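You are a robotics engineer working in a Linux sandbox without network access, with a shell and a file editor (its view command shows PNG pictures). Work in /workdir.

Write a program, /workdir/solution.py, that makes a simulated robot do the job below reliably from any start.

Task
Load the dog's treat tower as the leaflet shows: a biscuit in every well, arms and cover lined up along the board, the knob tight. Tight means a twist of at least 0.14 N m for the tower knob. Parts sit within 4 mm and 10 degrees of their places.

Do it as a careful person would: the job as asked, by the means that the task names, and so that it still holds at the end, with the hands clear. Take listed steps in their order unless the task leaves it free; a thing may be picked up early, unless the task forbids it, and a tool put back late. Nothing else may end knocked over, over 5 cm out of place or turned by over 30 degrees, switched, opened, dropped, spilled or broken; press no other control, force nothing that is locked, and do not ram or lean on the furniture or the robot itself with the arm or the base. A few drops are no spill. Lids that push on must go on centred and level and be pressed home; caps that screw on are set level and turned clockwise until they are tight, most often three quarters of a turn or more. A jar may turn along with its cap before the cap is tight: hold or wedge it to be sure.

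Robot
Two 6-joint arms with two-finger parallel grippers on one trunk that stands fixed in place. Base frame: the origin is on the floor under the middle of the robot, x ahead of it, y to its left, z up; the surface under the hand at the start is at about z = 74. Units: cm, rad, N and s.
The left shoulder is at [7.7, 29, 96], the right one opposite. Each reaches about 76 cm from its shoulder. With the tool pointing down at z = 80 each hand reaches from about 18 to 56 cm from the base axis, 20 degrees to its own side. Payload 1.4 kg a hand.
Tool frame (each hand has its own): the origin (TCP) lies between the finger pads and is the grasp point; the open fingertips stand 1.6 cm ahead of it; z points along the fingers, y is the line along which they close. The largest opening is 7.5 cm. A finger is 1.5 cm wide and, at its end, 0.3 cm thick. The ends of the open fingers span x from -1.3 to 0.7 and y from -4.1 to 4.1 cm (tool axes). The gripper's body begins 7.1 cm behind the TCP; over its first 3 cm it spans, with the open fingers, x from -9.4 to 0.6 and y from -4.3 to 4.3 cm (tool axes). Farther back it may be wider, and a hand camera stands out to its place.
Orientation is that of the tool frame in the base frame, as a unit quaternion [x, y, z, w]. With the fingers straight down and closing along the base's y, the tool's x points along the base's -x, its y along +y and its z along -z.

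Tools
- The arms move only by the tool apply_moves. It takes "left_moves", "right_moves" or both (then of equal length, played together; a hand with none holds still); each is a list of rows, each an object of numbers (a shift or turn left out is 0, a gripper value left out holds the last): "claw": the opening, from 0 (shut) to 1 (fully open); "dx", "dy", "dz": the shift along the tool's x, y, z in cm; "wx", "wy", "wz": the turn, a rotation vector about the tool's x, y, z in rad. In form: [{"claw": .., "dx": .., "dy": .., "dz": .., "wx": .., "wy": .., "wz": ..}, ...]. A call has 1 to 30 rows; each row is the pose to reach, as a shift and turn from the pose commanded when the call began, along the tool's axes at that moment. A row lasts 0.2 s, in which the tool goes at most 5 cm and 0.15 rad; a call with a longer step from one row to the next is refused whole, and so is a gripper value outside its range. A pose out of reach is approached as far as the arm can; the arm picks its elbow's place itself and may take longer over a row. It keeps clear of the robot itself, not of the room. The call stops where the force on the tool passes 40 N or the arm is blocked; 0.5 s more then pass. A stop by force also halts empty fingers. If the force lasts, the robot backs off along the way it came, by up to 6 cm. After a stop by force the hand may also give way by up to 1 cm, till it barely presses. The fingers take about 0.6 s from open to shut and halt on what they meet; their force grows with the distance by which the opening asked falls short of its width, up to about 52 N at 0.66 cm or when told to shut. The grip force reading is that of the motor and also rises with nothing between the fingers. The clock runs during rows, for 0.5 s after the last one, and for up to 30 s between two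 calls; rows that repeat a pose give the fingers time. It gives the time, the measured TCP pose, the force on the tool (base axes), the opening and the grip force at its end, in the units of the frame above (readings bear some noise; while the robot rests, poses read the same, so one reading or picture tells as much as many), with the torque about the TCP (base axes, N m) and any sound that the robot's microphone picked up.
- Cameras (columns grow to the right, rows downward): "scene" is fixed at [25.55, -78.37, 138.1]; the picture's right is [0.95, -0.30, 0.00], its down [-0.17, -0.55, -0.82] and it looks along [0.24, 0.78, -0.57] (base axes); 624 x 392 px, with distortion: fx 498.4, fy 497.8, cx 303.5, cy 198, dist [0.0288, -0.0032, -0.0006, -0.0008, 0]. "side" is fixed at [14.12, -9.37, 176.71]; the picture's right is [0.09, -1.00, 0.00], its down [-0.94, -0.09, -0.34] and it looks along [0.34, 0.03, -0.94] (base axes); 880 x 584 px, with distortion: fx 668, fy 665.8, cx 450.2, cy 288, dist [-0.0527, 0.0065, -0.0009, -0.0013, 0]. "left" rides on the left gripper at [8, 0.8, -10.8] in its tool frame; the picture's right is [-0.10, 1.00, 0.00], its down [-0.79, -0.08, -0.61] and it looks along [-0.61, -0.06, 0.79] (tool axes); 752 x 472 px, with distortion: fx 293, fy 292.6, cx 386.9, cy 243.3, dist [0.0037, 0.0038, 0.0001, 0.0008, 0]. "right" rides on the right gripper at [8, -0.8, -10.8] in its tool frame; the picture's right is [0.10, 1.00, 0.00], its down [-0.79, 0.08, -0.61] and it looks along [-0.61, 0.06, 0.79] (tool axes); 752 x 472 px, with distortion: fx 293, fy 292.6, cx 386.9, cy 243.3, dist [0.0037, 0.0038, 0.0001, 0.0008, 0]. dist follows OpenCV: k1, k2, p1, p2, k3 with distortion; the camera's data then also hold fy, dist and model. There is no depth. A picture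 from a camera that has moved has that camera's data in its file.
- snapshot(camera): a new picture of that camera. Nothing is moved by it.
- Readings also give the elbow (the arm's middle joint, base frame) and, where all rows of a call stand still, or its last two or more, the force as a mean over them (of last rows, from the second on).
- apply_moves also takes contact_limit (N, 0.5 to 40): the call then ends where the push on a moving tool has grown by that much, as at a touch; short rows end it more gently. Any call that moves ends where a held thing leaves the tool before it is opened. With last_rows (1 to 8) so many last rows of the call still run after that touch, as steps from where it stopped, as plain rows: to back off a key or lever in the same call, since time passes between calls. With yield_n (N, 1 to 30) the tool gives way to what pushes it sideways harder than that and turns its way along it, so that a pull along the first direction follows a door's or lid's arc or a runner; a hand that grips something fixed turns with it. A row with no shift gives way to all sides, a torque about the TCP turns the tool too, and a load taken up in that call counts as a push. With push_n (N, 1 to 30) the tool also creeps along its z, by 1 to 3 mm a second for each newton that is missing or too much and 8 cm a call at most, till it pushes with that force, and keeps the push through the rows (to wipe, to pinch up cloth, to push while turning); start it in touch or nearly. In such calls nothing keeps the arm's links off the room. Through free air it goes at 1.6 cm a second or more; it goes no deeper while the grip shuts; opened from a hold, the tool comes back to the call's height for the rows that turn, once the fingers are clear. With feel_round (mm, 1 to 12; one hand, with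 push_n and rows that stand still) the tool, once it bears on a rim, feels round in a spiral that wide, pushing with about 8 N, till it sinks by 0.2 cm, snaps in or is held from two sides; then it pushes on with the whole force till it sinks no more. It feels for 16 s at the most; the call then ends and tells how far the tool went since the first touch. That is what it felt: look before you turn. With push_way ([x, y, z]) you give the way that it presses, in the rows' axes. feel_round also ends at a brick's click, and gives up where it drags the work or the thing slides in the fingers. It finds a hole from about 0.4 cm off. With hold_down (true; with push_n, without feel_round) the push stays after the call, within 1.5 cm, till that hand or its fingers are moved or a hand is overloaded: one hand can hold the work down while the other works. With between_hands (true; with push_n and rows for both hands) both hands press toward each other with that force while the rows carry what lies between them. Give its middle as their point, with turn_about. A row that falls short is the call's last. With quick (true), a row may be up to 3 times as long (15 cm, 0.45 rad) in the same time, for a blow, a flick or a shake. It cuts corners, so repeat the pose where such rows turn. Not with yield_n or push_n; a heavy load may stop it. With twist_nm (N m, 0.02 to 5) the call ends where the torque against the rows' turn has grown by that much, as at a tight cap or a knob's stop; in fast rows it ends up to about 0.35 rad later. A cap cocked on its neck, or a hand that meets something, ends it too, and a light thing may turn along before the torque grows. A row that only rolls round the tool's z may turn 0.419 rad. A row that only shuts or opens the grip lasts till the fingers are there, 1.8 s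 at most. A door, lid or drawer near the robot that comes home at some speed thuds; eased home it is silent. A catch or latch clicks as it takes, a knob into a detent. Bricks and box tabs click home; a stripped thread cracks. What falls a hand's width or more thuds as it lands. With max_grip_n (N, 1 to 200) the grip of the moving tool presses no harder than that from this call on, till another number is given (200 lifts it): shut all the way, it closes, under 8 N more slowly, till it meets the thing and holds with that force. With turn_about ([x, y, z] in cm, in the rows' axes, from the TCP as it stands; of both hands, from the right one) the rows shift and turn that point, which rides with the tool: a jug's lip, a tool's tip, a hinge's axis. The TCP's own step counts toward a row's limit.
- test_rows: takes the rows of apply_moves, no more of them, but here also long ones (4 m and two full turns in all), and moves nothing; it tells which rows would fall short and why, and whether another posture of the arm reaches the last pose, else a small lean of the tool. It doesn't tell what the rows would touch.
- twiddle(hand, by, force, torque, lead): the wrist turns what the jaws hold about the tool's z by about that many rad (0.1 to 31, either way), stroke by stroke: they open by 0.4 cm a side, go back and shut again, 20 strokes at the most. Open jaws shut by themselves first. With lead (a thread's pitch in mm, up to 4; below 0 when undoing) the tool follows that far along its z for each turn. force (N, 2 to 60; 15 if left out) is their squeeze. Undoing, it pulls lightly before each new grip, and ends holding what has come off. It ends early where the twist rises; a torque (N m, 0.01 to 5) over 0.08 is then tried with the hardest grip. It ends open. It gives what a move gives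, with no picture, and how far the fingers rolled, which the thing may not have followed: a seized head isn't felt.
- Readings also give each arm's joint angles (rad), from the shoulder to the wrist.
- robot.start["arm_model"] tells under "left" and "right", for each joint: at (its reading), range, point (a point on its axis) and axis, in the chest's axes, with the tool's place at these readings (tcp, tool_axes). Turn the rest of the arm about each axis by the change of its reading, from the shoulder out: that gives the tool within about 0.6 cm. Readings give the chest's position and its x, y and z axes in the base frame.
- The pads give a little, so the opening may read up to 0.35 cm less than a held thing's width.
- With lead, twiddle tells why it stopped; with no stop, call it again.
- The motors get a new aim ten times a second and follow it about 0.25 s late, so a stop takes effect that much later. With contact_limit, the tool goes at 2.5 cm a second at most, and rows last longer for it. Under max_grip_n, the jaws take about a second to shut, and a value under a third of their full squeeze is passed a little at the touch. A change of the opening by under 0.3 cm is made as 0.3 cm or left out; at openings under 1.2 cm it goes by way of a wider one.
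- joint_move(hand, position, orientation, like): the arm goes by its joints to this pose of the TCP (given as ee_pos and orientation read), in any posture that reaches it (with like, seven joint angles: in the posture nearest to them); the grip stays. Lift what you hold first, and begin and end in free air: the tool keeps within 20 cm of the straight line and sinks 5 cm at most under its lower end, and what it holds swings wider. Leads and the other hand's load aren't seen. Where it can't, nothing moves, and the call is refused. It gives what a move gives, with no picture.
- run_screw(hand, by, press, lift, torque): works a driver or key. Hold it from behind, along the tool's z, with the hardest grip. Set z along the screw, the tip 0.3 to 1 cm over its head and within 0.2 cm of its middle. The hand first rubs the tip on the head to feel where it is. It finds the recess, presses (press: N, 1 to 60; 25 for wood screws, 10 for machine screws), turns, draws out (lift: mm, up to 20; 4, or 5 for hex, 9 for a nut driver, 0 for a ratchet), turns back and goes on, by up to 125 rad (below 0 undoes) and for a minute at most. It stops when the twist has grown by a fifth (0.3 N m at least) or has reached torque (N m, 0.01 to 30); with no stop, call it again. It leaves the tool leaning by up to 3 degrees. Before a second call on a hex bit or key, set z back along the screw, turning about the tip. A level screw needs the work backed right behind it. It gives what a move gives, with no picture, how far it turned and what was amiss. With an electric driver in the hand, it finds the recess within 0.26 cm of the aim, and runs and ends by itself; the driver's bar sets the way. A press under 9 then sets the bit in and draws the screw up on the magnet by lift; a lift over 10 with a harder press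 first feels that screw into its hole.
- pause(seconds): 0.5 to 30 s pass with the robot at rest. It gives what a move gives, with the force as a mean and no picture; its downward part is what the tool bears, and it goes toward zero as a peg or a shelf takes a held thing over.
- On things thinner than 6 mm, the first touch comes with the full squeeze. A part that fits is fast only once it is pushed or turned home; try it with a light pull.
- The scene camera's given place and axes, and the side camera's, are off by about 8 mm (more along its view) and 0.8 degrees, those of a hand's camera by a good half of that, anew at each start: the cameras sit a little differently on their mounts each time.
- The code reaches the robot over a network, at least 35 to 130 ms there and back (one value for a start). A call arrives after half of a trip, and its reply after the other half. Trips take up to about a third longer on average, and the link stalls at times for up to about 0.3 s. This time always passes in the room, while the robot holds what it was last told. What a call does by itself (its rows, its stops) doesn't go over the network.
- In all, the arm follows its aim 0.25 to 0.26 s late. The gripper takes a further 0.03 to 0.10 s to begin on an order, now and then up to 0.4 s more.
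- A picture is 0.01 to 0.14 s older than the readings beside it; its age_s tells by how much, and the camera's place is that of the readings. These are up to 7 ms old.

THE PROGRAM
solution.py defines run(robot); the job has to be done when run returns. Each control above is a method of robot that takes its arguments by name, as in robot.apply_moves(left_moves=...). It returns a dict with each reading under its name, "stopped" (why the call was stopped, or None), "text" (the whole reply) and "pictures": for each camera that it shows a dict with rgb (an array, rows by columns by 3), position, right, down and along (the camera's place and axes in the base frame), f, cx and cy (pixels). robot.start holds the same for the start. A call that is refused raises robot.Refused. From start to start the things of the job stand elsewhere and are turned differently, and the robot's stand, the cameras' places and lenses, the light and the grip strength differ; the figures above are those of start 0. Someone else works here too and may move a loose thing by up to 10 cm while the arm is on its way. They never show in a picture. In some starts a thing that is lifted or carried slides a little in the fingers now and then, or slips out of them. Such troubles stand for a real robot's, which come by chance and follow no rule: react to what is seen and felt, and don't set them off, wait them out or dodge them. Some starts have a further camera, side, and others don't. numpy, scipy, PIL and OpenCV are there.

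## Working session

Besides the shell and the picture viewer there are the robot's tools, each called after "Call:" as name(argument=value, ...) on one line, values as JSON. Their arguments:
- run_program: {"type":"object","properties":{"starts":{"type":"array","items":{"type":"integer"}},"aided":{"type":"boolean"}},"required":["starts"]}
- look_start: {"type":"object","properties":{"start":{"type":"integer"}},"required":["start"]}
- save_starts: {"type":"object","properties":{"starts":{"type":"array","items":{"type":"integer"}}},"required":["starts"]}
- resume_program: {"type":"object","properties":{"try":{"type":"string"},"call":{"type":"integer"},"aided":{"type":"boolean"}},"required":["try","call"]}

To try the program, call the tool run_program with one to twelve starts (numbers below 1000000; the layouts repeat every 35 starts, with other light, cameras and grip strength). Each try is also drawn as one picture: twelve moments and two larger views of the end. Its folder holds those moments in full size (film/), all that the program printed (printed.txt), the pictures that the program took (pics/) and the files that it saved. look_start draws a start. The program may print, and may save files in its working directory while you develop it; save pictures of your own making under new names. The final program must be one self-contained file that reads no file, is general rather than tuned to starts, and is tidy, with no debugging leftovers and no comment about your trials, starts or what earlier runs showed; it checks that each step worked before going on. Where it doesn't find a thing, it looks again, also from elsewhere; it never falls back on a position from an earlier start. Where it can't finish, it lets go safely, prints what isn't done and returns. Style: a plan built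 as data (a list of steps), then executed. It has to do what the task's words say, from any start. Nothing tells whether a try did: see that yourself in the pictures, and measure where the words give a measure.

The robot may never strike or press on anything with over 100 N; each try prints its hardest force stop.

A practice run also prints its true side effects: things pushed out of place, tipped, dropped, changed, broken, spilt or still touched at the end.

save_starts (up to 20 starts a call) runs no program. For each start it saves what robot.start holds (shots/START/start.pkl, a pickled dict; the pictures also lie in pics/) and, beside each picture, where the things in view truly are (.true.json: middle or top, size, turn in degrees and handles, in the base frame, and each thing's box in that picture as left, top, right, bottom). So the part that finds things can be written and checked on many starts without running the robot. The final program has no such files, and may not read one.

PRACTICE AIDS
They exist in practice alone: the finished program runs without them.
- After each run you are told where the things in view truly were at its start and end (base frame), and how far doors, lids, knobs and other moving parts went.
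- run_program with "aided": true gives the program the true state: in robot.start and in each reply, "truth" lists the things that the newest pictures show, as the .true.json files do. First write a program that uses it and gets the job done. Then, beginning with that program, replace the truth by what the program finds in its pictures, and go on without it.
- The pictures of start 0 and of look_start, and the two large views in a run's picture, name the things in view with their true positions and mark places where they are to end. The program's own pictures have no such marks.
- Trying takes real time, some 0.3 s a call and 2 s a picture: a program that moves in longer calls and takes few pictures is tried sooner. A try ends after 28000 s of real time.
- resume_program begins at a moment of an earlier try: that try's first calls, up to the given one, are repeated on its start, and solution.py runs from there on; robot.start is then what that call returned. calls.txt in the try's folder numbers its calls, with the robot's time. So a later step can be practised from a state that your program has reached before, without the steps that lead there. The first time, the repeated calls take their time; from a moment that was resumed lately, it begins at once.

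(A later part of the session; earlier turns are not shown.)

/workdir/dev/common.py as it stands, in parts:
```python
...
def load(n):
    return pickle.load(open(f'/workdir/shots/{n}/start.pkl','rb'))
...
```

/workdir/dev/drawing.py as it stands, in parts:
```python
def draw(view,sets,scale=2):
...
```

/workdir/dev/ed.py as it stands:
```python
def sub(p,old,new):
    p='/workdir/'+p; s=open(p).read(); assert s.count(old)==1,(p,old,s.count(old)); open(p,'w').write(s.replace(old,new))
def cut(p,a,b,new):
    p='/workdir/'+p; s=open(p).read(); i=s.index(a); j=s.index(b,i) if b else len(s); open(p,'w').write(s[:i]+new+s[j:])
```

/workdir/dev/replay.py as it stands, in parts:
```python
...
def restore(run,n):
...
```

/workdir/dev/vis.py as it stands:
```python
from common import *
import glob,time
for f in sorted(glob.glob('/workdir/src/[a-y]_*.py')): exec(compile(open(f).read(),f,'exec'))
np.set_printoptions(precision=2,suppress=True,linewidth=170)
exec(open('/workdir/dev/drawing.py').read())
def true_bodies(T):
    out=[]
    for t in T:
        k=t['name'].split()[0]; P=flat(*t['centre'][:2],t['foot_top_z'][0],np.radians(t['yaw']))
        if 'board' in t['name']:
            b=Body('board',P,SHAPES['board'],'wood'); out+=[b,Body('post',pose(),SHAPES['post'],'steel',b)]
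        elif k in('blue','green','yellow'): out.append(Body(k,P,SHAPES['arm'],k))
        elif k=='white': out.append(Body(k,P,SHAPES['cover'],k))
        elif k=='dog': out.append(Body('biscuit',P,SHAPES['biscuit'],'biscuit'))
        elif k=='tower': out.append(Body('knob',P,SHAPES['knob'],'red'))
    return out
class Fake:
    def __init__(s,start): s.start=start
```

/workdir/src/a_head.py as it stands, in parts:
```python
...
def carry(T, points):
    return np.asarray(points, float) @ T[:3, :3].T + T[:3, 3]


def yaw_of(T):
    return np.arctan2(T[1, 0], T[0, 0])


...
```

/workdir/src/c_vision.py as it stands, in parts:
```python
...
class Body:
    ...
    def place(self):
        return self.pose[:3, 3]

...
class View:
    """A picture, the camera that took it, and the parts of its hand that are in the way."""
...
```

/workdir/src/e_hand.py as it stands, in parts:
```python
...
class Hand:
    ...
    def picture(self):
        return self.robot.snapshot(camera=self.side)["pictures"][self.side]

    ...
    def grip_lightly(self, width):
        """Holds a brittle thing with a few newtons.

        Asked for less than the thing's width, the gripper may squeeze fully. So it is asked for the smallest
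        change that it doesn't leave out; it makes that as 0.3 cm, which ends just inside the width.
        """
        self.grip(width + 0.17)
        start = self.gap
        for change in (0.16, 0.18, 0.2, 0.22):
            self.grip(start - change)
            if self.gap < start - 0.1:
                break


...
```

```bash
cd /workdir/dev && python3 - <<'EOF'
from ed import *
sub('src/e_hand.py','for change in (0.16, 0.18, 0.2, 0.22):','for change in (0.2, 0.22):')
EOF
cd ../runs; sed -n '/STEP fill/,$p' 037_start8/log.txt | cut -c1-220; echo; sed -n '/STEP thread green/,$p' 037_start4/log.txt | cut -c1-200;  echo; sed -n '/STEP thread green/,$p' 037_start15/log.txt | cut -c1-200
```

```text
  81   159 STEP fill blue arm 1
  81   159  take biscuit left tilt 45 [52.24 39.87 74.  ]
  84   172  look 13 l d[ 0.1  0.  -0.  -1.  -0.5 -0.2] biscu 0.91/29 0.2s
  86   175  look 14 l d[-0.   0.1  0.1  0.4 -0.   0. ] biscu 0.82/26 0.2s
  94   185   gap 2.93 1.5
  97   193  look 15 l d[ 0.1  0.1 -0.3  0.4  0.4 -0. ] board 0.75/255 biscu 0.84/18 est[ 6.57 -0.05 10.23] true[ 6.6   0.16 10.2 ] yaw 63.8/30 tilt 0.4/0 0.2s
 101   198  look 16 l d[-0.   0.   0.  -0.  -0.1 -0. ] board 0.66/242 biscu 0.43/24 est[7.11 0.76 8.01] true[6.9  0.28 8.1 ] yaw 59.7/26 tilt 0.1/1 SLID [-0.71 -0.06 -0.08] 0.2 0.2s
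 103   200  look 17 l d[-0.1 -0.   0.  -0.1  0.1 -0.1] board 0.66/247 biscu 0.50/26 est[7.   0.37 8.16] true[ 6.45 -0.45  8.1 ] yaw 58.6/25 tilt 9.2/1 SLID [-0.42  0.08  0.13] 9.1 0.9s
 110   210  look 18 l d[ 0.1  0.  -0.   0.2 -0.2  0. ] board 0.77/253 biscu 0.45/25 est[ 6.72 -0.4   8.06] true[ 6.39 -1.06  8.  ] yaw 59.8/26 tilt 3.1/6 0.2s
 117   219  look 19 l d[ 0.  -0.1  0.  -0.1  0.1  0. ] board 0.77/266 biscu 0.61/18 est[ 6.16 -0.89  8.69] true[ 6.28 -0.86  8.7 ] yaw 60.2/27 tilt 6.6/6 SLID [ 0.69 -0.06 -0.1 ] 8.9 0.7s
 124   228  look 20 l d[-0.   0.   0.   0.   0.3 -0.1] board 0.55/245 biscu 0.48/26 est[7.3  0.79 7.99] true[ 6.92 -0.02  7.9 ] yaw 59.3/26 tilt 8.0/2 SLID [-0.98 -0.04  0.05] 7.5 0.9s
 124   228 TROUBLE the biscuit doesn't come to rest over its place
 126   234  look 21 l d[ 0.2  0.  -0.2  0.8  0.9  0.1] board 0.70/268 biscu 0.51/20 est[ 6.51 -0.45 10.78] true[ 6.55 -0.44 10.7 ] yaw 67.6/34 tilt 9.9/10 SLID [ 0.69  0.06 -0.07] 9.5 0.5s
 129   238  look 22 l d[-0.2  0.  -0.1 -0.2 -0.6 -0.1] board 0.74/235 biscu 0.52/24 est[7.1  2.09 7.78] true[6.84 1.08 7.7 ] yaw 67.3/34 tilt 1.5/0 SLID [-0.81 -0.07  0.07] 1.1 0.1s
 131   240  look 23 l d[ 0.  -0.  -0.   0.1  0.2 -0. ] board 0.59/244 biscu 0.43/28 est[7.26 2.68 8.3 ] true[ 6.42 -0.05  7.9 ] yaw 67.4/35 tilt 1.0/1 SLID [-1.99 -0.14  0.28] 1.0 0.5s
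 133   242  look 24 l d[ 0.   0.  -0.  -0.2 -0.1  0. ] board 0.66/225 biscu 0.37/29 est[6.99 1.58 8.05] true[ 5.85 -2.    7.5 ] yaw 67.7/34 tilt 0.4/2 SLID [-0.78 -0.05  0.11] 0.6 0.5s
 135   244  look 25 l d[-0.  -0.   0.  -0.1  0.  -0. ] board 0.62/229 biscu 0.38/29 est[6.74 1.05 7.86] true[ 5.6  -2.62  7.3 ] yaw 67.5/34 tilt 0.9/3 0.6s
 143   255 TROUBLE the biscuit isn't where it was
 143   255  look 26 l d[-0.   0.1 -0.   0.  -0.  -0.1] board 0.77/193 biscu 0.30/19 est[ 6.34 -0.37  6.38] true[ 5.51 -2.82  6.  ] yaw 67.2/31 tilt 16.7/19 SLID [ 0.95  0.1  -0.03] 17.3 0.6s
 143   255  set_down
 143   255 TROUBLE the left hand doesn't reach a place for the biscuit
 143   255  set_down
 143   255 TROUBLE the left hand doesn't reach a place for the biscuit
 143   255  set_down
 143   255 TROUBLE the left hand doesn't reach a place for the biscuit
 143   255  set_down
 143   255 TROUBLE the left hand doesn't reach a place for the biscuit
 143   255 STEP withdraw
 143   255  set_down
 143   255 TROUBLE the left hand doesn't reach a place for the biscuit
 143   255  set_down
 143   255 TROUBLE the left hand doesn't reach a place for the biscuit
 143   255  set_down
 143   255 TROUBLE the left hand doesn't reach a place for the biscuit
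 143   255  set_down
 143   255 TROUBLE the left hand doesn't reach a place for the biscuit
 143   255  set_down
 143   255 TROUBLE the left hand doesn't reach a place for the biscuit
 143   255  set_down
 143   255 TROUBLE the left hand doesn't reach a place for the biscuit
 143   255 END cpu 54

 239   429 STEP thread green arm
 239   429  take green arm right tilt 35 [ 54.85 -37.12  74.  ]
 242   440  look 47 r d[-0.  -0.  -0.  -0.1 -0.4 -0. ] green 0.62/119 0.2s
 244   443  look 48 r d[-0.   0.   0.1  0.3 -0.2 -0. ] green 0.43/141 0.7s
 251   453   gap 3.95 46.1
 252   455 STOP stopped in row 7 (right hand): the held thing left the tool; the commanded pose is now the measured one
 252   455 SOUND heard thud
 252   455 TROUBLE stopped in row 7 (right hand): the held thing left the tool; the commanded pose is now the measured one
 255   462  take green arm right tilt 35 [ 55.97 -37.17  74.  ]
 258   470  look 49 r d[ 0.   0.  -0.1 -0.1 -0.2  0. ] green 0.63/117 0.2s
 260   473  look 50 r d[-0.   0.   0.1  0.2 -0.3 -0. ] green 0.41/142 0.7s
 264   479   gap 3.95 46.6
 265   481 STOP stopped in row 7 (right hand): the held thing left the tool; the commanded pose is now the measured one
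 265   481 SOUND heard thud
 265   481 TROUBLE stopped in row 7 (right hand): the held thing left the tool; the commanded pose is now the measured one
 268   488  take green arm right tilt 35 [ 56.59 -37.13  74.  ]
 271   496  look 51 r d[-0.   0.  -0.  -0.1 -0.3  0. ] green 0.63/120 0.1s
 273   499  look 52 r d[-0.   0.   0.1  0.  -0.1  0. ] green 0.39/140 0.6s
 279   508   gap 3.95 46.6
 282   516  look 53 r d[-0.1 -0.1 -0.4 -0.1  0.1  0. ] board 0.71/35 green 0.48/128 est[-0.18  0.22 17.14] true[-0.2  0.1 17.3] yaw -30.2/-30 tilt 0.2/0 0.1s
 290   526  look 54 r d[ 0.  -0.   0.  -0.1 -0.  -0. ] board 0.79/47 green 0.50/127 est[-0.09  0.02 15.33] true[-0.1  0.  15.5] yaw -30.2/-30 tilt 0.2/0 0.2s
 293   532  slid in 3 calls [ 0.03 -0.03  0.18 -0.18  0.32 -0.01] [-2.2, -0.3, 0.6]
 296   536  look 55 r d[ 0.1 -0.   0.1 -0.1  0.7  0. ] board 0.71/247 green 0.53/115 yaw -30.3/-29 0.3s
 296   536 STEP line_up 3.0
 296   536  sweep push right [-30.   0.  40.]
 298   540  look 56 r d[-0.  -0.1 -0.1 -0.4  0.   0. ] board 0.74/316 green 0.64/119 yaw -29.6/-29 0.3s
 302   547  look 57 r d[-0.  -0.  -0.   0.4  0.5  0. ] board 0.79/296 blue  0.83/46 yaw 0.2/1 yello 0.92/59 yaw 4.4/5 green 0.63/128 yaw -1.1/-1 0.2s
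 302   547  sweep gather 2 left [182. 180.  40.]
 305   558  look 58 l d[-0.   0.1 -0.1  0.1  0.5 -0. ] board 0.80/248 yello 0.82/40 yaw 4.7/5 green 0.56/93 yaw -0.9/-1 0.3s
 310   565  look 59 l d[ 0.   0.  -0.   0.2  0.2  0. ] board 0.79/234 0.2s
 314   569  look 60 l d[ 0.  -0.  -0.  -0.   0.2  0. ] board 0.83/256 blue  0.58/47 yaw -1.0/-1 yello 0.77/43 yaw 0.1/1 green 0.55/95 yaw -0.2/0 0.2s
 314   569 STEP fill green arm 1
 314   569  take biscuit left tilt 40 [35.72 -0.32 74.  ]
 316   577  look 61 l d[-0.1  0.1 -0.1  0.5 -0.8  0. ] biscu 0.83/28 0.2s
 318   580  look 62 l d[ 0.1 -0.  -0.1  0.1  0.2  0. ] biscu 0.89/27 0.2s
 326   589   gap 2.94 2.3
 329   596  look 63 l d[-0.  -0.  -0.2  0.1  0.6 -0. ] board 0.86/234 biscu 0.97/19 est[ 6.8   0.1  14.88] true[ 6.9   0.18 15.  ] yaw 11.2/-82 tilt 0.5/1 0.3s
 330   599 STOP stopped in row 6 (left hand): the held thing left the tool; the commanded pose is now the measured one
 330   599 TROUBLE stopped in row 6 (left hand): the held thing left the tool; the commanded pose is now the measured one
 333   605  take biscuit left tilt 54 [75.04 10.64 74.  ]
 335   612 TROUBLE the biscuit isn't where it was
 335   612  look 64 l d[0. 0. 0. 0. 0. 0.] biscu 0.24/13 0.4s
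 335   612   gap 4.97 None
 337   618  take biscuit left tilt 54 [75.08 10.63 74.  ]
 339   626 TROUBLE the biscuit isn't where it was
 339   626  look 65 l d[0. 0. 0. 0. 0. 0.] biscu 0.07/15 0.5s
 339   626   gap 5.04 None
 341   632  take biscuit left tilt 54 [75.06 10.59 74.  ]
 343   639 TROUBLE the biscuit isn't where it was
 343   639  look 66 l d[0. 0. 0. 0. 0. 0.] biscu 0.32/22 0.4s
 343   639   gap 5.04 None
 345   645  take biscuit left tilt 54 [75.19 10.61 74.  ]
 347   653 TROUBLE the biscuit isn't where it was
 347   653  look 67 l d[0. 0. 0. 0. 0. 0.] biscu 0.29/22 0.4s
 347   653   gap 5.0 None
 349   658  take biscuit left tilt 54 [75.26 10.5  74.  ]
 351   666 TROUBLE the biscuit isn't where it was
 351   666  look 68 l d[0. 0. 0. 0. 0. 0.] biscu 0.15/11 0.4s
 351   666   gap 5.04 None
 351   666 STEP withdraw
 352   673 END cpu 78

 271   463 STEP thread green arm
 271   463  take green arm right tilt 40 [ 54.97 -31.96  74.  ]
 274   473  look 54 r d[-0.1 -0.   0.   0.7 -0.1  0.2] green 0.62/116 0.2s
 276   476  look 55 r d[ 0.   0.   0.1 -0.3  0.2 -0. ] green 0.43/143 0.7s
 281   483   gap 3.97 56.6
 283   489 TROUBLE the board isn't where it was
 283   489  look 56 r d[-0.2 -0.  -0.5 -0.6  0.2  0.1] board 0.11/92 green 0.49/130 est[-0.18  0.05 17.2 ] true[-0.18  1.29 17.  ] yaw -40.6/-40 tilt 0.5/1 0.7s
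 306   534 TROUBLE the board isn't where it was
 306   534  look 57 r d[-0.2 -0.  -0.4 -0.5  0.3  0.2] board 0.75/78 green 0.53/131 est[-0.02  0.06 17.13] true[ 0.17 -1.19 16.9 ] yaw -39.6/-40 tilt 1.5/2 SLID [ 0.05 -0.   -0.54] 1.4 0.6s
 329   579 TROUBLE the board isn't where it was
 329   579  look 58 r d[-0.2 -0.1 -0.3 -0.4  0.2  0.2] board 0.74/71 green 0.50/131 est[-0.2   0.18 17.57] true[-0.37  1.16 17.4 ] yaw -30.1/-30 tilt 0.9/1 0.5s
 352   624 TROUBLE the board isn't where it was
 352   624  look 59 r d[ 0.   0.1 -0.  -0.2  0.1 -0. ] board 0.76/74 green 0.50/131 est[-0.07 -0.06 17.08] true[ 0.29 -1.37 16.5 ] yaw -30.4/-30 tilt 0.4/1 1.3s
 375   670 TROUBLE the board isn't where it was
 375   670  look 60 r d[-0.2 -0.  -0.3 -0.5  0.3  0.2] board 0.75/70 green 0.51/131 est[-0.16 -0.12 17.7 ] true[-0.05  1.1  17.4 ] yaw -30.0/-30 tilt 0.6/0 0.7s
 398   716 TROUBLE the board isn't where it was
 398   716  look 61 r d[-0.2 -0.1 -0.4 -0.6  0.2  0.2] board 0.77/75 green 0.51/131 est[ 0.07 -0.17 17.31] true[ 0.1 -1.4 17.1] yaw -29.9/-30 tilt 0.9/1 0.7s
 398   716 STEP withdraw
 398   716  set_down
 400   723  look 62 r d[ 0.  -0.   0.1  0.3  0.2 -0. ] 0.2s
 404   734 END cpu 92
```

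```bash
cd /workdir/dev && python3 replay.py 037_start8 15 16 17 23
```

```text
15 board 0.68/255 biscuit 0.78/19
16 board 0.63/242 biscuit 0.42/24
17 board 0.61/247 biscuit 0.44/26
23 board 0.57/244 biscuit 0.46/28
```

View /workdir/dev/a.png

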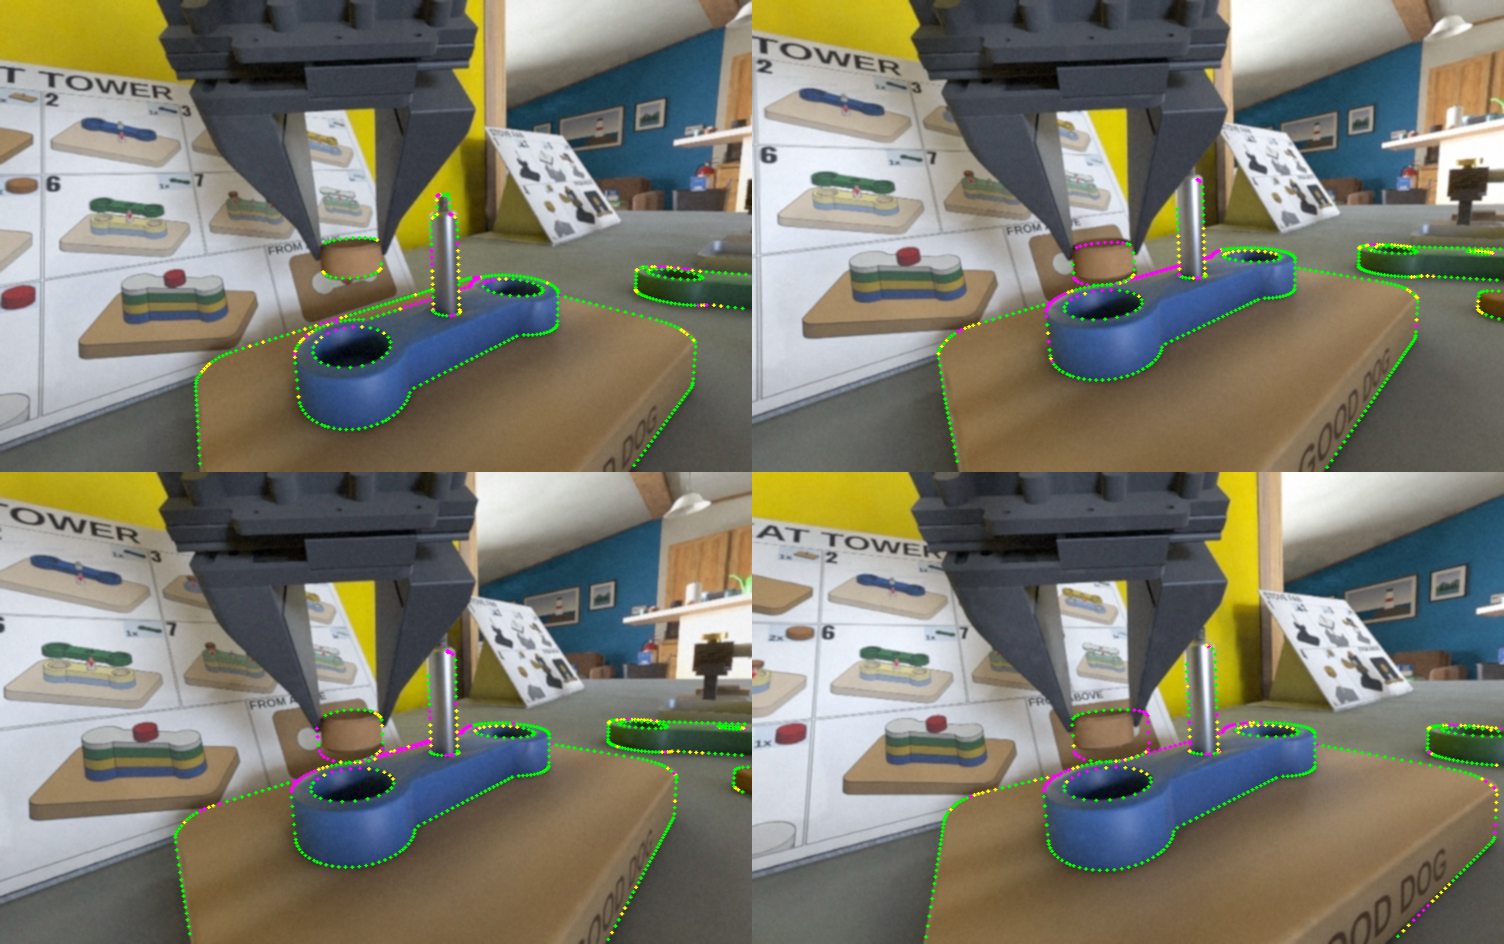

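```bash
cd /workdir/dev && python3 replay.py 037_start15 56 57 037_start4:63 037_start4:64; cat t34.py; ls ../runs/037_start4/film
```

```text
56 the board isn't where it was
56 board 0.10/91 green arm 0.49/128
57 the board isn't where it was
57 board 0.10/12 green arm 0.52/131
63 board 0.78/233 biscuit 0.97/19
64 the biscuit isn't where it was
64 biscuit 0.27/22
from replay import *
import glob,vis
# error of the held biscuit along the line of sight, for several model sizes
runs=sys.argv[1:]
cases=[]
for run in runs:
    seq=[]
    for f in sorted(glob.glob(f'/workdir/runs/{run}/looks/*.pkl')):
        n=int(f[-7:-4]); st,side,wanted,p,tr=pickle.load(open(f,'rb'))
        if wanted and wanted[-1]>=6 and st['things'][wanted[-1]][2] is not None and st['things'][wanted[-1]][2]<0: cases.append((run,n))
cases=cases[::2]; print(len(cases))
for R,H,bev in [(1.5,1.47,0.1),(1.48,1.47,0.1),(1.5,1.43,0.1),(1.48,1.43,0.1),(1.47,1.42,0.1)]:
    vis.SHAPES['biscuit']=Shape([prism(lambda i: circle(R - i, 24), 0, H, bev)], H); out={}
    for run,n in cases:
        S,hand,wanted,tr=restore(run,n); k=wanted[-1]
        try: S.look(hand,*wanted); S.look(hand,*wanted)
        except Trouble: continue
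        b=[x for x in tr if 'board' in x['name']][0]; est=carry(k.pose,(0,0,H/2))-S.board.place
        t=min((np.array(x['centre'])-(*b['centre'][:2],74) for x in tr if x['name'].startswith('dog')),key=lambda t:length(t-est))
        if length(t-est)>1: continue
        a=heading(yaw_of(hand.tool.pose)+np.pi); e=est-t
        out.setdefault((run[-2:],hand.side[0]),[]).append((e@a,e@np.cross(UP,a),e[2]))
    al=np.vstack(list(out.values())); print(R,H,'mean',al.mean(0),'sd',al.std(0),' '.join('%s%s %.2f'%(*k,np.mean(v,0)[0]) for k,v in out.items()))
00_0s.png
01_24s.png
02_80s.png
03_107s.png
04_135s.png
05_177s.png
06_233s.png
07_289s.png
08_362s.png
09_448s.png
10_558s.png
11_673s.pngTraceback (most recent call last):
  File "/workdir/dev/replay.py", line 29, in <module>
    ims.append(draw(S.edges[0].view,S.edges,1)[::-1,::-1])
                    ~~~~~~~^^^
IndexError: list index out of range
```

View /workdir/dev/a.png

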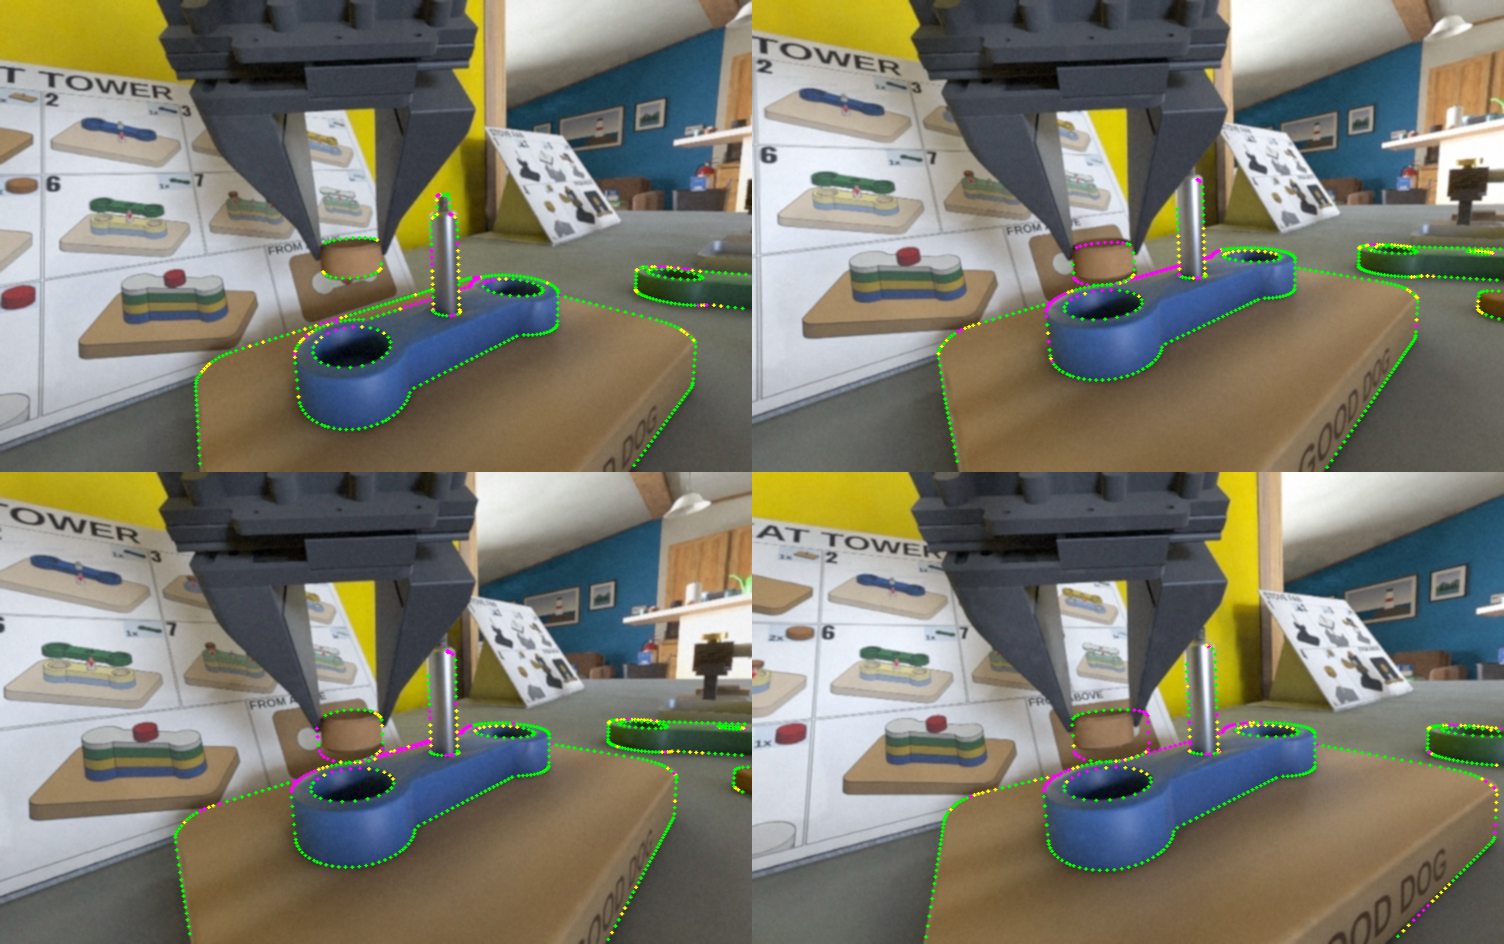

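```bash
cd /workdir/dev && python3 - <<'EOF'
from ed import *
sub('dev/replay.py',"ims.append(draw(S.edges[0].view,S.edges,1)[::-1,::-1])","ims.append(draw(View(hand.picture(),hand.camera),[],1)[::-1,::-1] if not S.edges else draw(S.edges[0].view,S.edges,1)[::-1,::-1])")
EOF
python3 replay.py 037_start15 56 57 037_start4:63 037_start4:64
```

```text
56 the board isn't where it was
56 board 0.10/91 green arm 0.49/128
57 the board isn't where it was
57 board 0.10/12 green arm 0.52/131
63 board 0.78/233 biscuit 0.97/19
64 the biscuit isn't where it was
64 biscuit 0.27/22
```

View /workdir/dev/a.png

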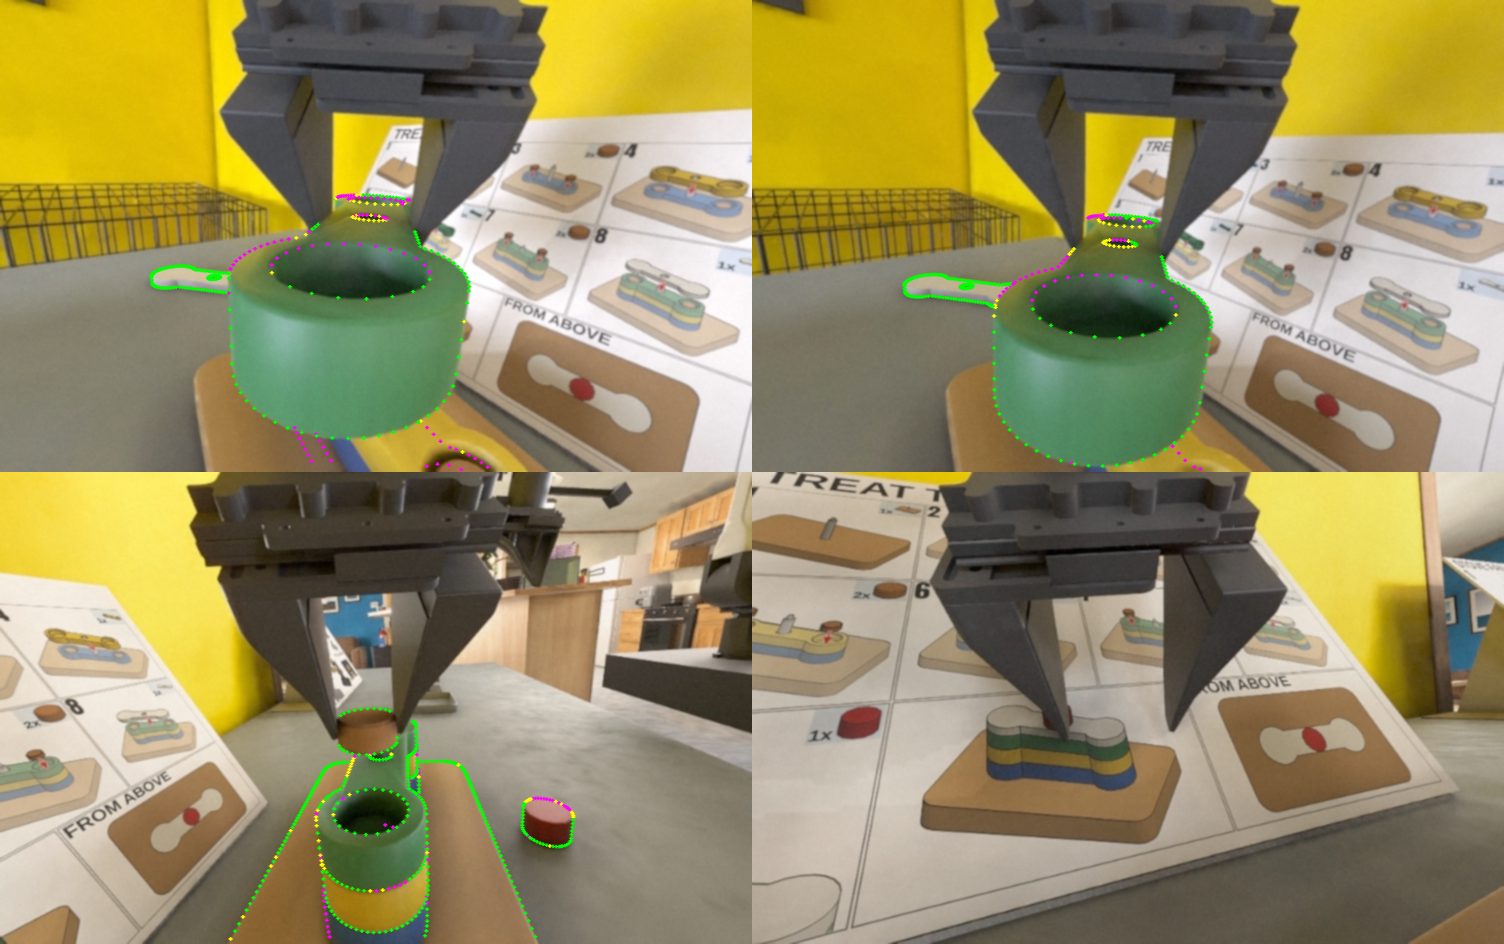

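```bash
cd /workdir/runs; head -75 037_start15/log.txt | cut -c1-170; echo; cat 037_start0/log.txt | head
```

```text
   0     0 STEP survey
  25    35  offsets [-0.2  0.   0.2 -0.1 -0.7  1.4] [-0.6  0.   0.2  3.6  1.  -4.3] known 12
  25    35 STEP thread blue arm
  25    35  take blue arm right tilt 45 [ 64.69 -18.44  74.  ]
  27    70  look 1 r d[-0.1 -0.  -0.1 -0.3 -0.1 -0. ] blue  0.66/114 0.2s
  29    73  look 2 r d[-0.1 -0.   0.2  0.4 -0.   0.1] blue  0.41/133 0.9s
  38    86   gap 3.94 53.6
  40    92  look 3 r d[-0.4 -0.1 -0.8 -0.3  0.7  0.5] board 0.91/38 blue  0.49/123 est[-0.11  0.28 16.97] true[-0.03  0.2  17.1 ] yaw -29.9/-30 tilt 0.7/1 0.2s
  48   102  look 4 r d[ 0.   0.1 -0.   0.   0.1  0. ] board 0.91/41 blue  0.49/123 est[ 0.11 -0.11 14.66] true[ 0.23 -0.17 14.8 ] yaw -30.0/-30 tilt 0.3/0 0.1s
  55   111  look 5 r d[-0.   0.   0.1  0.   0.1  0. ] board 0.89/42 blue  0.49/123 est[ 0.19 -0.09 15.53] true[ 0.21 -0.07 15.7 ] yaw -30.0/-30 tilt 0.8/1 0.2s
  62   120  look 6 r d[ 0.1 -0.   0.  -0.1  0.  -0.1] board 0.92/42 blue  0.50/123 est[-0.04 -0.22 15.44] true[-0.07 -0.21 15.6 ] yaw -30.5/-30 tilt 0.5/1 0.2s
  69   128  look 7 r d[ 0.   0.  -0.  -0.1  0.1 -0. ] board 0.91/40 blue  0.51/123 est[-0.01 -0.04 15.34] true[ 0.   0.  15.5] yaw -30.1/-30 tilt 0.1/1 0.2s
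  73   137  slid in 4 calls [ 0.22 -0.03  0.46  0.12 -0.29 -0.04] [1.0, 1.4, -0.7]
  76   141  look 8 r d[ 0.1 -0.1  0.1  0.1  0.2  0. ] board 0.82/139 blue  0.67/68 yaw -28.6/-29 0.2s
  76   141 STEP line_up 3.0
  76   141  sweep push right [-29.   0.  40.]
  78   145  look 9 r d[ 0.1 -0.3 -0.2 -0.7  0.1 -0.1] board 0.84/216 blue  0.66/99 yaw -29.7/-29 0.2s
  82   152  look 10 r d[-0.1  0.1  0.   0.2  0.3  0.1] board 0.78/228 blue  0.74/129 yaw -4.9/-5 0.2s
  82   152  sweep gather 1 right [-5.  0. 40.]
  84   157  look 11 r d[ 0.  -0.2 -0.2 -0.3  0.5  0. ] board 0.84/199 blue  0.62/89 yaw -4.6/-5 0.2s
  89   164  look 12 r d[-0.1  0.2  0.1  0.   0.1 -0.1] board 0.64/185 0.2s
  99   177  look 13 r d[ 0.1 -0.2 -0.1 -0.1  0.   0. ] board 0.83/196 blue  0.64/91 yaw 0.5/0 0.2s
  99   177 STEP fill blue arm 1
  99   177  take biscuit left tilt 40 [33.28 14.38 74.  ]
 102   191  look 14 l d[-0.1  0.3  0.   0.3 -0.9 -0.2] biscu 0.85/29 0.2s
 104   194  look 15 l d[ 0.1 -0.   0.   0.4  0.2 -0. ] biscu 0.73/26 0.2s
 108   200   gap 3.0 0.0
 111   209  look 16 l d[ 0.1  0.1 -0.1  0.2  0.8 -0.2] board 0.84/221 biscu 0.63/20 est[ 7.12 -0.37 10.49] true[ 7.03 -0.43 10.5 ] yaw 41.1/-53 tilt 0.7/0 0.3s
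 116   215  look 17 l d[-0.   0.   0.   0.2 -0.2  0. ] board 0.79/205 biscu 0.73/20 est[6.79 0.01 7.75] true[ 6.67 -0.07  7.7 ] yaw 40.7/-53 tilt 0.7/1 0.3s
 119   219  look 18 l d[ 0.   0.   0.  -0.2  0.1  0. ] board 0.77/196 biscu 0.70/20 est[6.94 0.12 6.5 ] true[ 6.77 -0.06  6.4 ] yaw 40.4/-53 tilt 0.4/1 0.2s
 122   222  look 19 l d[ 0.  -0.1 -0.1  0.1  0.2  0. ] board 0.88/223 biscu 0.98/15 est[6.86 0.09 4.62] true[ 6.77 -0.06  4.5 ] yaw 40.7/-53 tilt 0.0/0 0.1s
 122   222 STEP fill blue arm -1
 122   222  take biscuit right tilt 40 [ 37.54 -14.54  74.  ]
 125   235  look 20 r d[-0.  -0.4 -0.3 -0.4 -0.7  0.1] biscu 0.91/28 0.2s
 127   237  look 21 r d[ 0.   0.   0.2 -0.3 -0.1 -0. ] biscu 0.71/26 0.1s
 140   254   gap 2.94 3.1
 142   259  look 22 r d[-0.  -0.2 -0.2 -0.5  0.   0.1] board 0.78/255 biscu 0.42/19 est[-7.08 -0.35 10.05] true[-7.13 -0.29 10.  ] yaw -87.6/84 tilt 0.4/1 0.1s
 144   261  look 23 r d[ 0.1 -0.1 -0.   0.1 -0.1  0. ] board 0.65/234 biscu 0.59/19 est[-6.82 -0.05  7.97] true[-6.85 -0.15  8.  ] yaw -89.3/82 tilt 0.7/1 0.1s
 148   266  look 24 r d[-0.   0.  -0.   0.1 -0.4  0. ] board 0.86/187 biscu 0.68/20 est[-6.82  0.08  6.35] true[-6.86 -0.06  6.3 ] yaw 89.4/81 tilt 0.4/0 0.1s
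 151   269  look 25 r d[-0.1  0.1 -0.1 -0.2  0.8 -0. ] board 0.76/267 biscu 0.87/15 est[-6.8  -0.12  4.55] true[-6.86 -0.06  4.5 ] yaw -89.6/81 tilt 0.0/0 0.1s
 151   269 STEP thread yellow arm
 151   269  take yellow arm left tilt 40 [35.85 34.06 74.  ]
 154   279  look 26 l d[ 0.1  0.2  0.1 -0.4 -0.5  0.3] yello 0.80/116 0.1s
 156   282  look 27 l d[-0.1 -0.1  0.  -0.2  0.2 -0.2] yello 0.75/144 0.1s
 163   291   gap 3.97 53.5
 165   297  look 28 l d[ 0.   0.1 -0.4  0.2  0.2 -0.2] board 0.90/54 yello 0.61/123 est[ 0.21 -0.31 16.86] true[ 0.15 -0.38 17.1 ] yaw 58.9/59 tilt 0.5/1 SLID [-0.06 -0.0
 171   305  look 29 l d[ 0.1  0.  -0.1  0.2  0.4 -0. ] board 0.90/75 yello 0.59/123 est[ 0.09 -0.19 14.91] true[ 0.01 -0.1  15.1 ] yaw 59.6/60 tilt 0.7/0 0.1s
 178   314  look 30 l d[-0.  -0.   0.2  0.  -0.1 -0. ] board 0.89/72 yello 0.61/123 est[ 0.05  0.18 15.24] true[-0.13  0.18 15.3 ] yaw 60.1/60 tilt 0.9/1 0.1s
 185   322  look 31 l d[ 0.  -0.  -0.1 -0.  -0.1  0. ] board 0.90/68 yello 0.62/123 est[-0.08 -0.03 15.23] true[-0.2  -0.03 15.4 ] yaw 59.6/60 tilt 0.4/0 0.1s
 189   331  slid in 4 calls [-0.13  0.02  0.08  0.05  0.1   0.  ] [-1.7, 0.6, -0.7]
 192   334  look 32 l d[ 0.  -0.   0.1  0.2  0.3  0. ] board 0.75/229 yello 0.73/78 yaw 60.5/60 0.1s
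 192   334 STEP line_up 3.0
 192   334  sweep push left [241. 180.  40.]
 194   338  look 33 l d[-0.   0.2 -0.2  0.4  0.1 -0. ] board 0.77/310 yello 0.71/99 yaw 60.7/60 0.2s
 198   346  look 34 l d[ 0.1  0.1  0.1 -0.   0.6  0. ] board 0.83/268 blue  0.81/67 yaw -13.7/-14 yello 0.73/135 yaw -2.5/-3 0.2s
 198   346  sweep gather 2 right [-8.  0. 40.]
 201   358  look 35 r d[-0.  -0.2 -0.1 -0.3  0.7  0.1] board 0.86/225 blue  0.80/47 yaw -14.0/-14 yello 0.72/90 yaw -2.8/-3 0.2s
 206   365  look 36 r d[-0.  -0.   0.   0.1 -0.  -0. ] board 0.71/193 0.2s
 211   371  look 37 r d[ 0.1 -0.  -0.1 -0.1  0.4 -0.1] board 0.85/216 blue  0.73/42 yaw -1.2/-1 yello 0.75/86 yaw -0.7/-1 0.2s
 211   371 STEP fill yellow arm 1
 211   371  take biscuit right tilt 40 [ 44.28 -13.7   74.  ]
 213   379  look 38 r d[-0.1 -0.2 -0.2 -0.3 -0.7  0.2] biscu 0.86/28 0.2s
 215   382  look 39 r d[ 0.  -0.1  0.1  0.   0.4  0.1] biscu 0.82/26 0.2s
 223   392   gap 2.94 3.0
 225   397  look 40 r d[-0.1 -0.  -0.3 -0.3  0.3  0. ] board 0.80/268 biscu 0.85/19 est[-6.58  1.09 12.48] true[-6.52  1.1  12.5 ] yaw 88.3/-29 tilt 0.5/1 0.1s
 228   400  look 41 r d[-0.  -0.  -0.   0.   0.2  0. ] board 0.87/262 biscu 0.49/19 est[-6.95  0.32 10.41] true[-7.    0.23 10.4 ] yaw 89.7/-28 tilt 0.7/1 0.2s
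 233   406  look 42 r d[ 0.  -0.   0.  -0.  -0.1 -0. ] board 0.84/249 biscu 0.50/19 est[-6.85 -0.06  8.87] true[-6.86 -0.06  8.9 ] yaw 88.9/-28 tilt 1.0/1 0.1s
 235   408  look 43 r d[0. 0. 0. 0. 0. 0.] board 0.83/248 biscu 0.57/20 est[-6.75  0.09  8.79] true[-6.77  0.06  8.8 ] yaw -89.2/-26 tilt 1.5/1 0.2s
 238   411  look 44 r d[-0.1  0.1 -0.1 -0.   0.3 -0. ] board 0.80/273 biscu 0.80/15 est[-6.76  0.08  6.98] true[-6.77  0.06  7.  ] yaw 89.4/-26 tilt 0.0/0 0.2s
 238   411 STEP fill yellow arm -1
 238   411  take biscuit left tilt 40 [31.56 25.43 74.  ]
 241   424  look 45 l d[ 0.1  0.2  0.   0.2 -0.7 -0. ] biscu 0.87/29 0.1s
 243   426  look 46 l d[-0.1 -0.   0.1  0.1  0.2 -0. ] biscu 0.72/26 0.1s
 254   440   gap 2.94 2.3
 257   449  look 47 l d[ 0.2  0.  -0.1  0.2  1.  -0.2] board 0.84/266 biscu 0.77/19 est[ 7.03 -0.46 13.22] true[ 7.04 -0.53 13.2 ] yaw 43.1/32 tilt 0.9/0 0.2s

   0     0 STEP survey
  25    36 TROUBLE the pictures of the board don't agree
  46    81 TROUBLE the pictures of the board don't agree
  66   115 TROUBLE the pictures of the board don't agree
  86   150 TROUBLE the pictures of the board don't agree
 106   184 TROUBLE the pictures of the board don't agree
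 126   217 TROUBLE the pictures of the board don't agree
 126   217  offsets [ 0.1  0.2  0.7  0.9  2.  -1.2] [ -0.4  -0.1  -0.2  41.3 -27.8 -96.8] known 1
 126   217 STEP withdraw
 126   217 END cpu 31
```

```bash
cd /workdir/dev && cat > t35.py <<'EOF'
from replay import *
import glob
for run in sys.argv[1:]:
    out=[]
    for f in sorted(glob.glob(f'/workdir/runs/{run}/looks/*.pkl'))[:64]:
        st,side,wanted,p,tr=pickle.load(open(f,'rb'))
        b=[x for x in tr if 'board' in x['name']]
        if b and st['things'][0][0]:
            e=st['things'][0][1][:2,3]-b[0]['centre'][:2]; out.append('%s%s(%.1f %.1f)'%(f[-6:-4],side[0],*e))
    print(run,' '.join(out[::2]))
EOF
python3 t35.py 037_start15 037_start2 037_start6 037_start27 037_start4
```

```text
037_start15 01r(0.1 -0.0) 03r(0.8 0.3) 05r(0.7 0.2) 07r(0.6 0.1) 09r(0.5 0.2) 11r(0.3 0.2) 13r(0.3 0.2) 15l(0.9 0.2) 17l(0.2 0.1) 19l(0.3 -0.0) 21r(0.6 0.2) 23r(0.3 0.1) 25r(0.4 0.1) 27l(0.6 -0.1) 29l(0.3 -0.0) 31l(0.3 -0.0) 33l(0.3 0.1) 35r(0.2 0.1) 37r(0.3 0.0) 39r(0.3 0.3) 41r(0.4 0.1) 43r(0.4 0.2) 45l(0.5 0.2) 47l(1.1 0.0) 49l(0.3 0.0) 51l(0.3 0.1) 53l(0.3 0.0) 55r(0.2 0.4)
037_start2 01r(0.3 -0.3) 03r(0.4 -0.2) 05r(0.3 -0.0) 07r(0.2 -0.3) 09r(0.2 -0.2) 11r(0.2 -0.3) 13r(0.1 -0.5) 15r(0.2 -0.2) 17r(0.2 -0.2) 19r(0.3 -0.3) 21r(0.2 -0.4) 23r(0.2 -0.3) 25l(0.3 -0.2) 27l(0.2 -0.3) 29l(0.1 -0.4) 31l(0.1 -0.4) 33l(0.1 -0.4) 35r(0.2 -0.2) 37r(0.2 -0.4) 39r(0.1 -0.3) 41r(0.4 -0.5) 43r(0.4 -0.4) 45r(0.7 -0.4) 47r(0.2 -0.2) 49r(0.2 -0.2) 51r(0.3 0.0) 53r(0.4 0.2) 55r(0.3 -0.0) 57r(0.2 -0.1) 59l(0.2 -0.4) 61r(0.3 -0.2) 63r(0.9 -0.1)
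037_start6 01r(0.0 -0.0) 03r(-0.2 0.4) 05r(0.2 0.1) 07r(-0.0 -0.1) 09l(0.5 -0.2) 11l(0.2 0.2) 13l(0.2 0.1) 15l(0.2 0.1) 17l(1.2 0.0) 19l(0.4 -0.2) 21l(0.5 -0.2) 23l(0.1 -0.1) 25l(0.1 -0.6) 27l(0.0 -0.4) 29l(-0.0 -0.3) 31l(0.1 0.0) 33l(-0.0 -0.1) 35l(-0.0 -0.1) 37l(1.0 0.3) 39l(0.3 -0.1) 41l(0.2 -0.2) 43l(0.5 0.1) 45l(0.1 -0.1) 47r(0.1 -0.1) 49r(0.2 0.0) 51r(-0.1 0.4) 53r(0.1 0.1) 55r(0.2 0.2) 57l(0.1 -0.3) 59l(-0.0 -0.1) 61l(0.4 -0.3) 63l(0.1 -0.2)
037_start27 01r(0.1 -0.3) 03r(0.5 0.2) 05r(0.2 -0.1) 07r(0.2 -0.3) 09l(0.1 -0.5) 11l(0.2 -0.4) 13l(0.2 -0.6) 15l(0.2 -0.7) 17l(0.3 -0.6) 19r(0.3 -0.5) 21r(0.3 -0.5) 23r(0.3 -0.6) 25l(0.1 -0.5) 27l(0.5 -0.9) 29l(0.1 -0.6) 31l(0.1 -0.7) 33l(0.0 -0.5) 35l(0.2 -0.9) 37l(0.2 -0.8) 39r(0.2 -0.4) 41r(0.4 -0.5) 43r(0.4 -0.6) 45l(0.4 -0.6) 47l(1.1 -1.2) 49l(0.5 -0.8) 51r(0.4 -0.8) 53r(0.4 -0.8) 55r(0.3 -0.1) 57r(0.1 -0.3) 59r(0.2 -0.3) 61r(0.1 -0.4) 63l(0.1 -0.5)
037_start4 01r(0.1 -0.1) 03r(0.7 0.0) 05r(0.2 0.4) 07l(0.1 -0.2) 09l(0.2 -0.0) 11l(0.4 -0.6) 13l(0.1 -0.2) 15r(0.1 -0.3) 17r(0.2 -0.0) 19r(0.3 0.1) 21l(0.2 0.1) 23l(0.0 0.9) 25l(0.1 -0.1) 27l(0.1 -0.1) 29l(0.1 -0.1) 31l(0.2 -0.2) 33r(0.4 0.1) 35r(0.2 0.1) 37r(0.3 -0.1) 39l(0.2 -0.0) 41l(0.1 -0.5) 43l(0.0 -0.1) 45l(0.0 -0.2) 47r(0.0 -0.1) 49r(0.1 -0.0) 51r(0.0 -0.0) 53r(0.0 -0.0) 55r(0.2 0.2) 57r(0.1 0.2) 59l(0.1 0.0) 61l(0.1 0.1) 63l(0.2 -0.1)
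```

```bash
cd /workdir/dev && cat > t36.py <<'EOF'
from replay import *
run=sys.argv[1]
for n in map(int,sys.argv[2:]):
    S,hand,wanted,tr=restore(run,n); w=wanted[-1]
    x=[x for x in tr if x['name'].startswith(w.name[:4])][0]; b=[x for x in tr if 'board' in x['name']]
    print(n,'held err',carry(w.pose,(0,0,w.shape.height/2))-x['centre'],'board err',b and S.board.place[:2]-b[0]['centre'][:2],b and np.degrees(yaw_of(S.board.pose))-b[0]['yaw'])
EOF
python3 t36.py 037_start15 3 4 54 55 56 57 58 59 60 61
```

```text
3 held err [1.11 0.31 0.58] board err [0.77 0.27] -0.5536581817301709
4 held err [ 0.57 -0.03 -0.12] board err [0.78 0.23] -0.4387299793139334
54 held err [-0.23  0.64 -0.  ] board err [0.26 0.09] -0.8641597579201346
55 held err [-0.23  0.03 -0.  ] board err [0.22 0.43] -1.0552238779645222
56 held err [1.54 0.22 0.67] board err [-0.04  0.19] -0.4597230498575584
57 held err [1.36 0.07 1.15] board err [0.15 0.06] -180.4429678551775
58 held err [1.2  0.19 0.54] board err [0.05 0.08] -0.6774404874363285
59 held err [1.31 0.25 0.69] board err [0.02 0.18] -180.3670972370341
60 held err [1.51 0.14 0.74] board err [0.26 0.26] -0.6032192151521798
61 held err [1.38 0.11 0.68] board err [0.13 0.08] -180.5830534418282
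```

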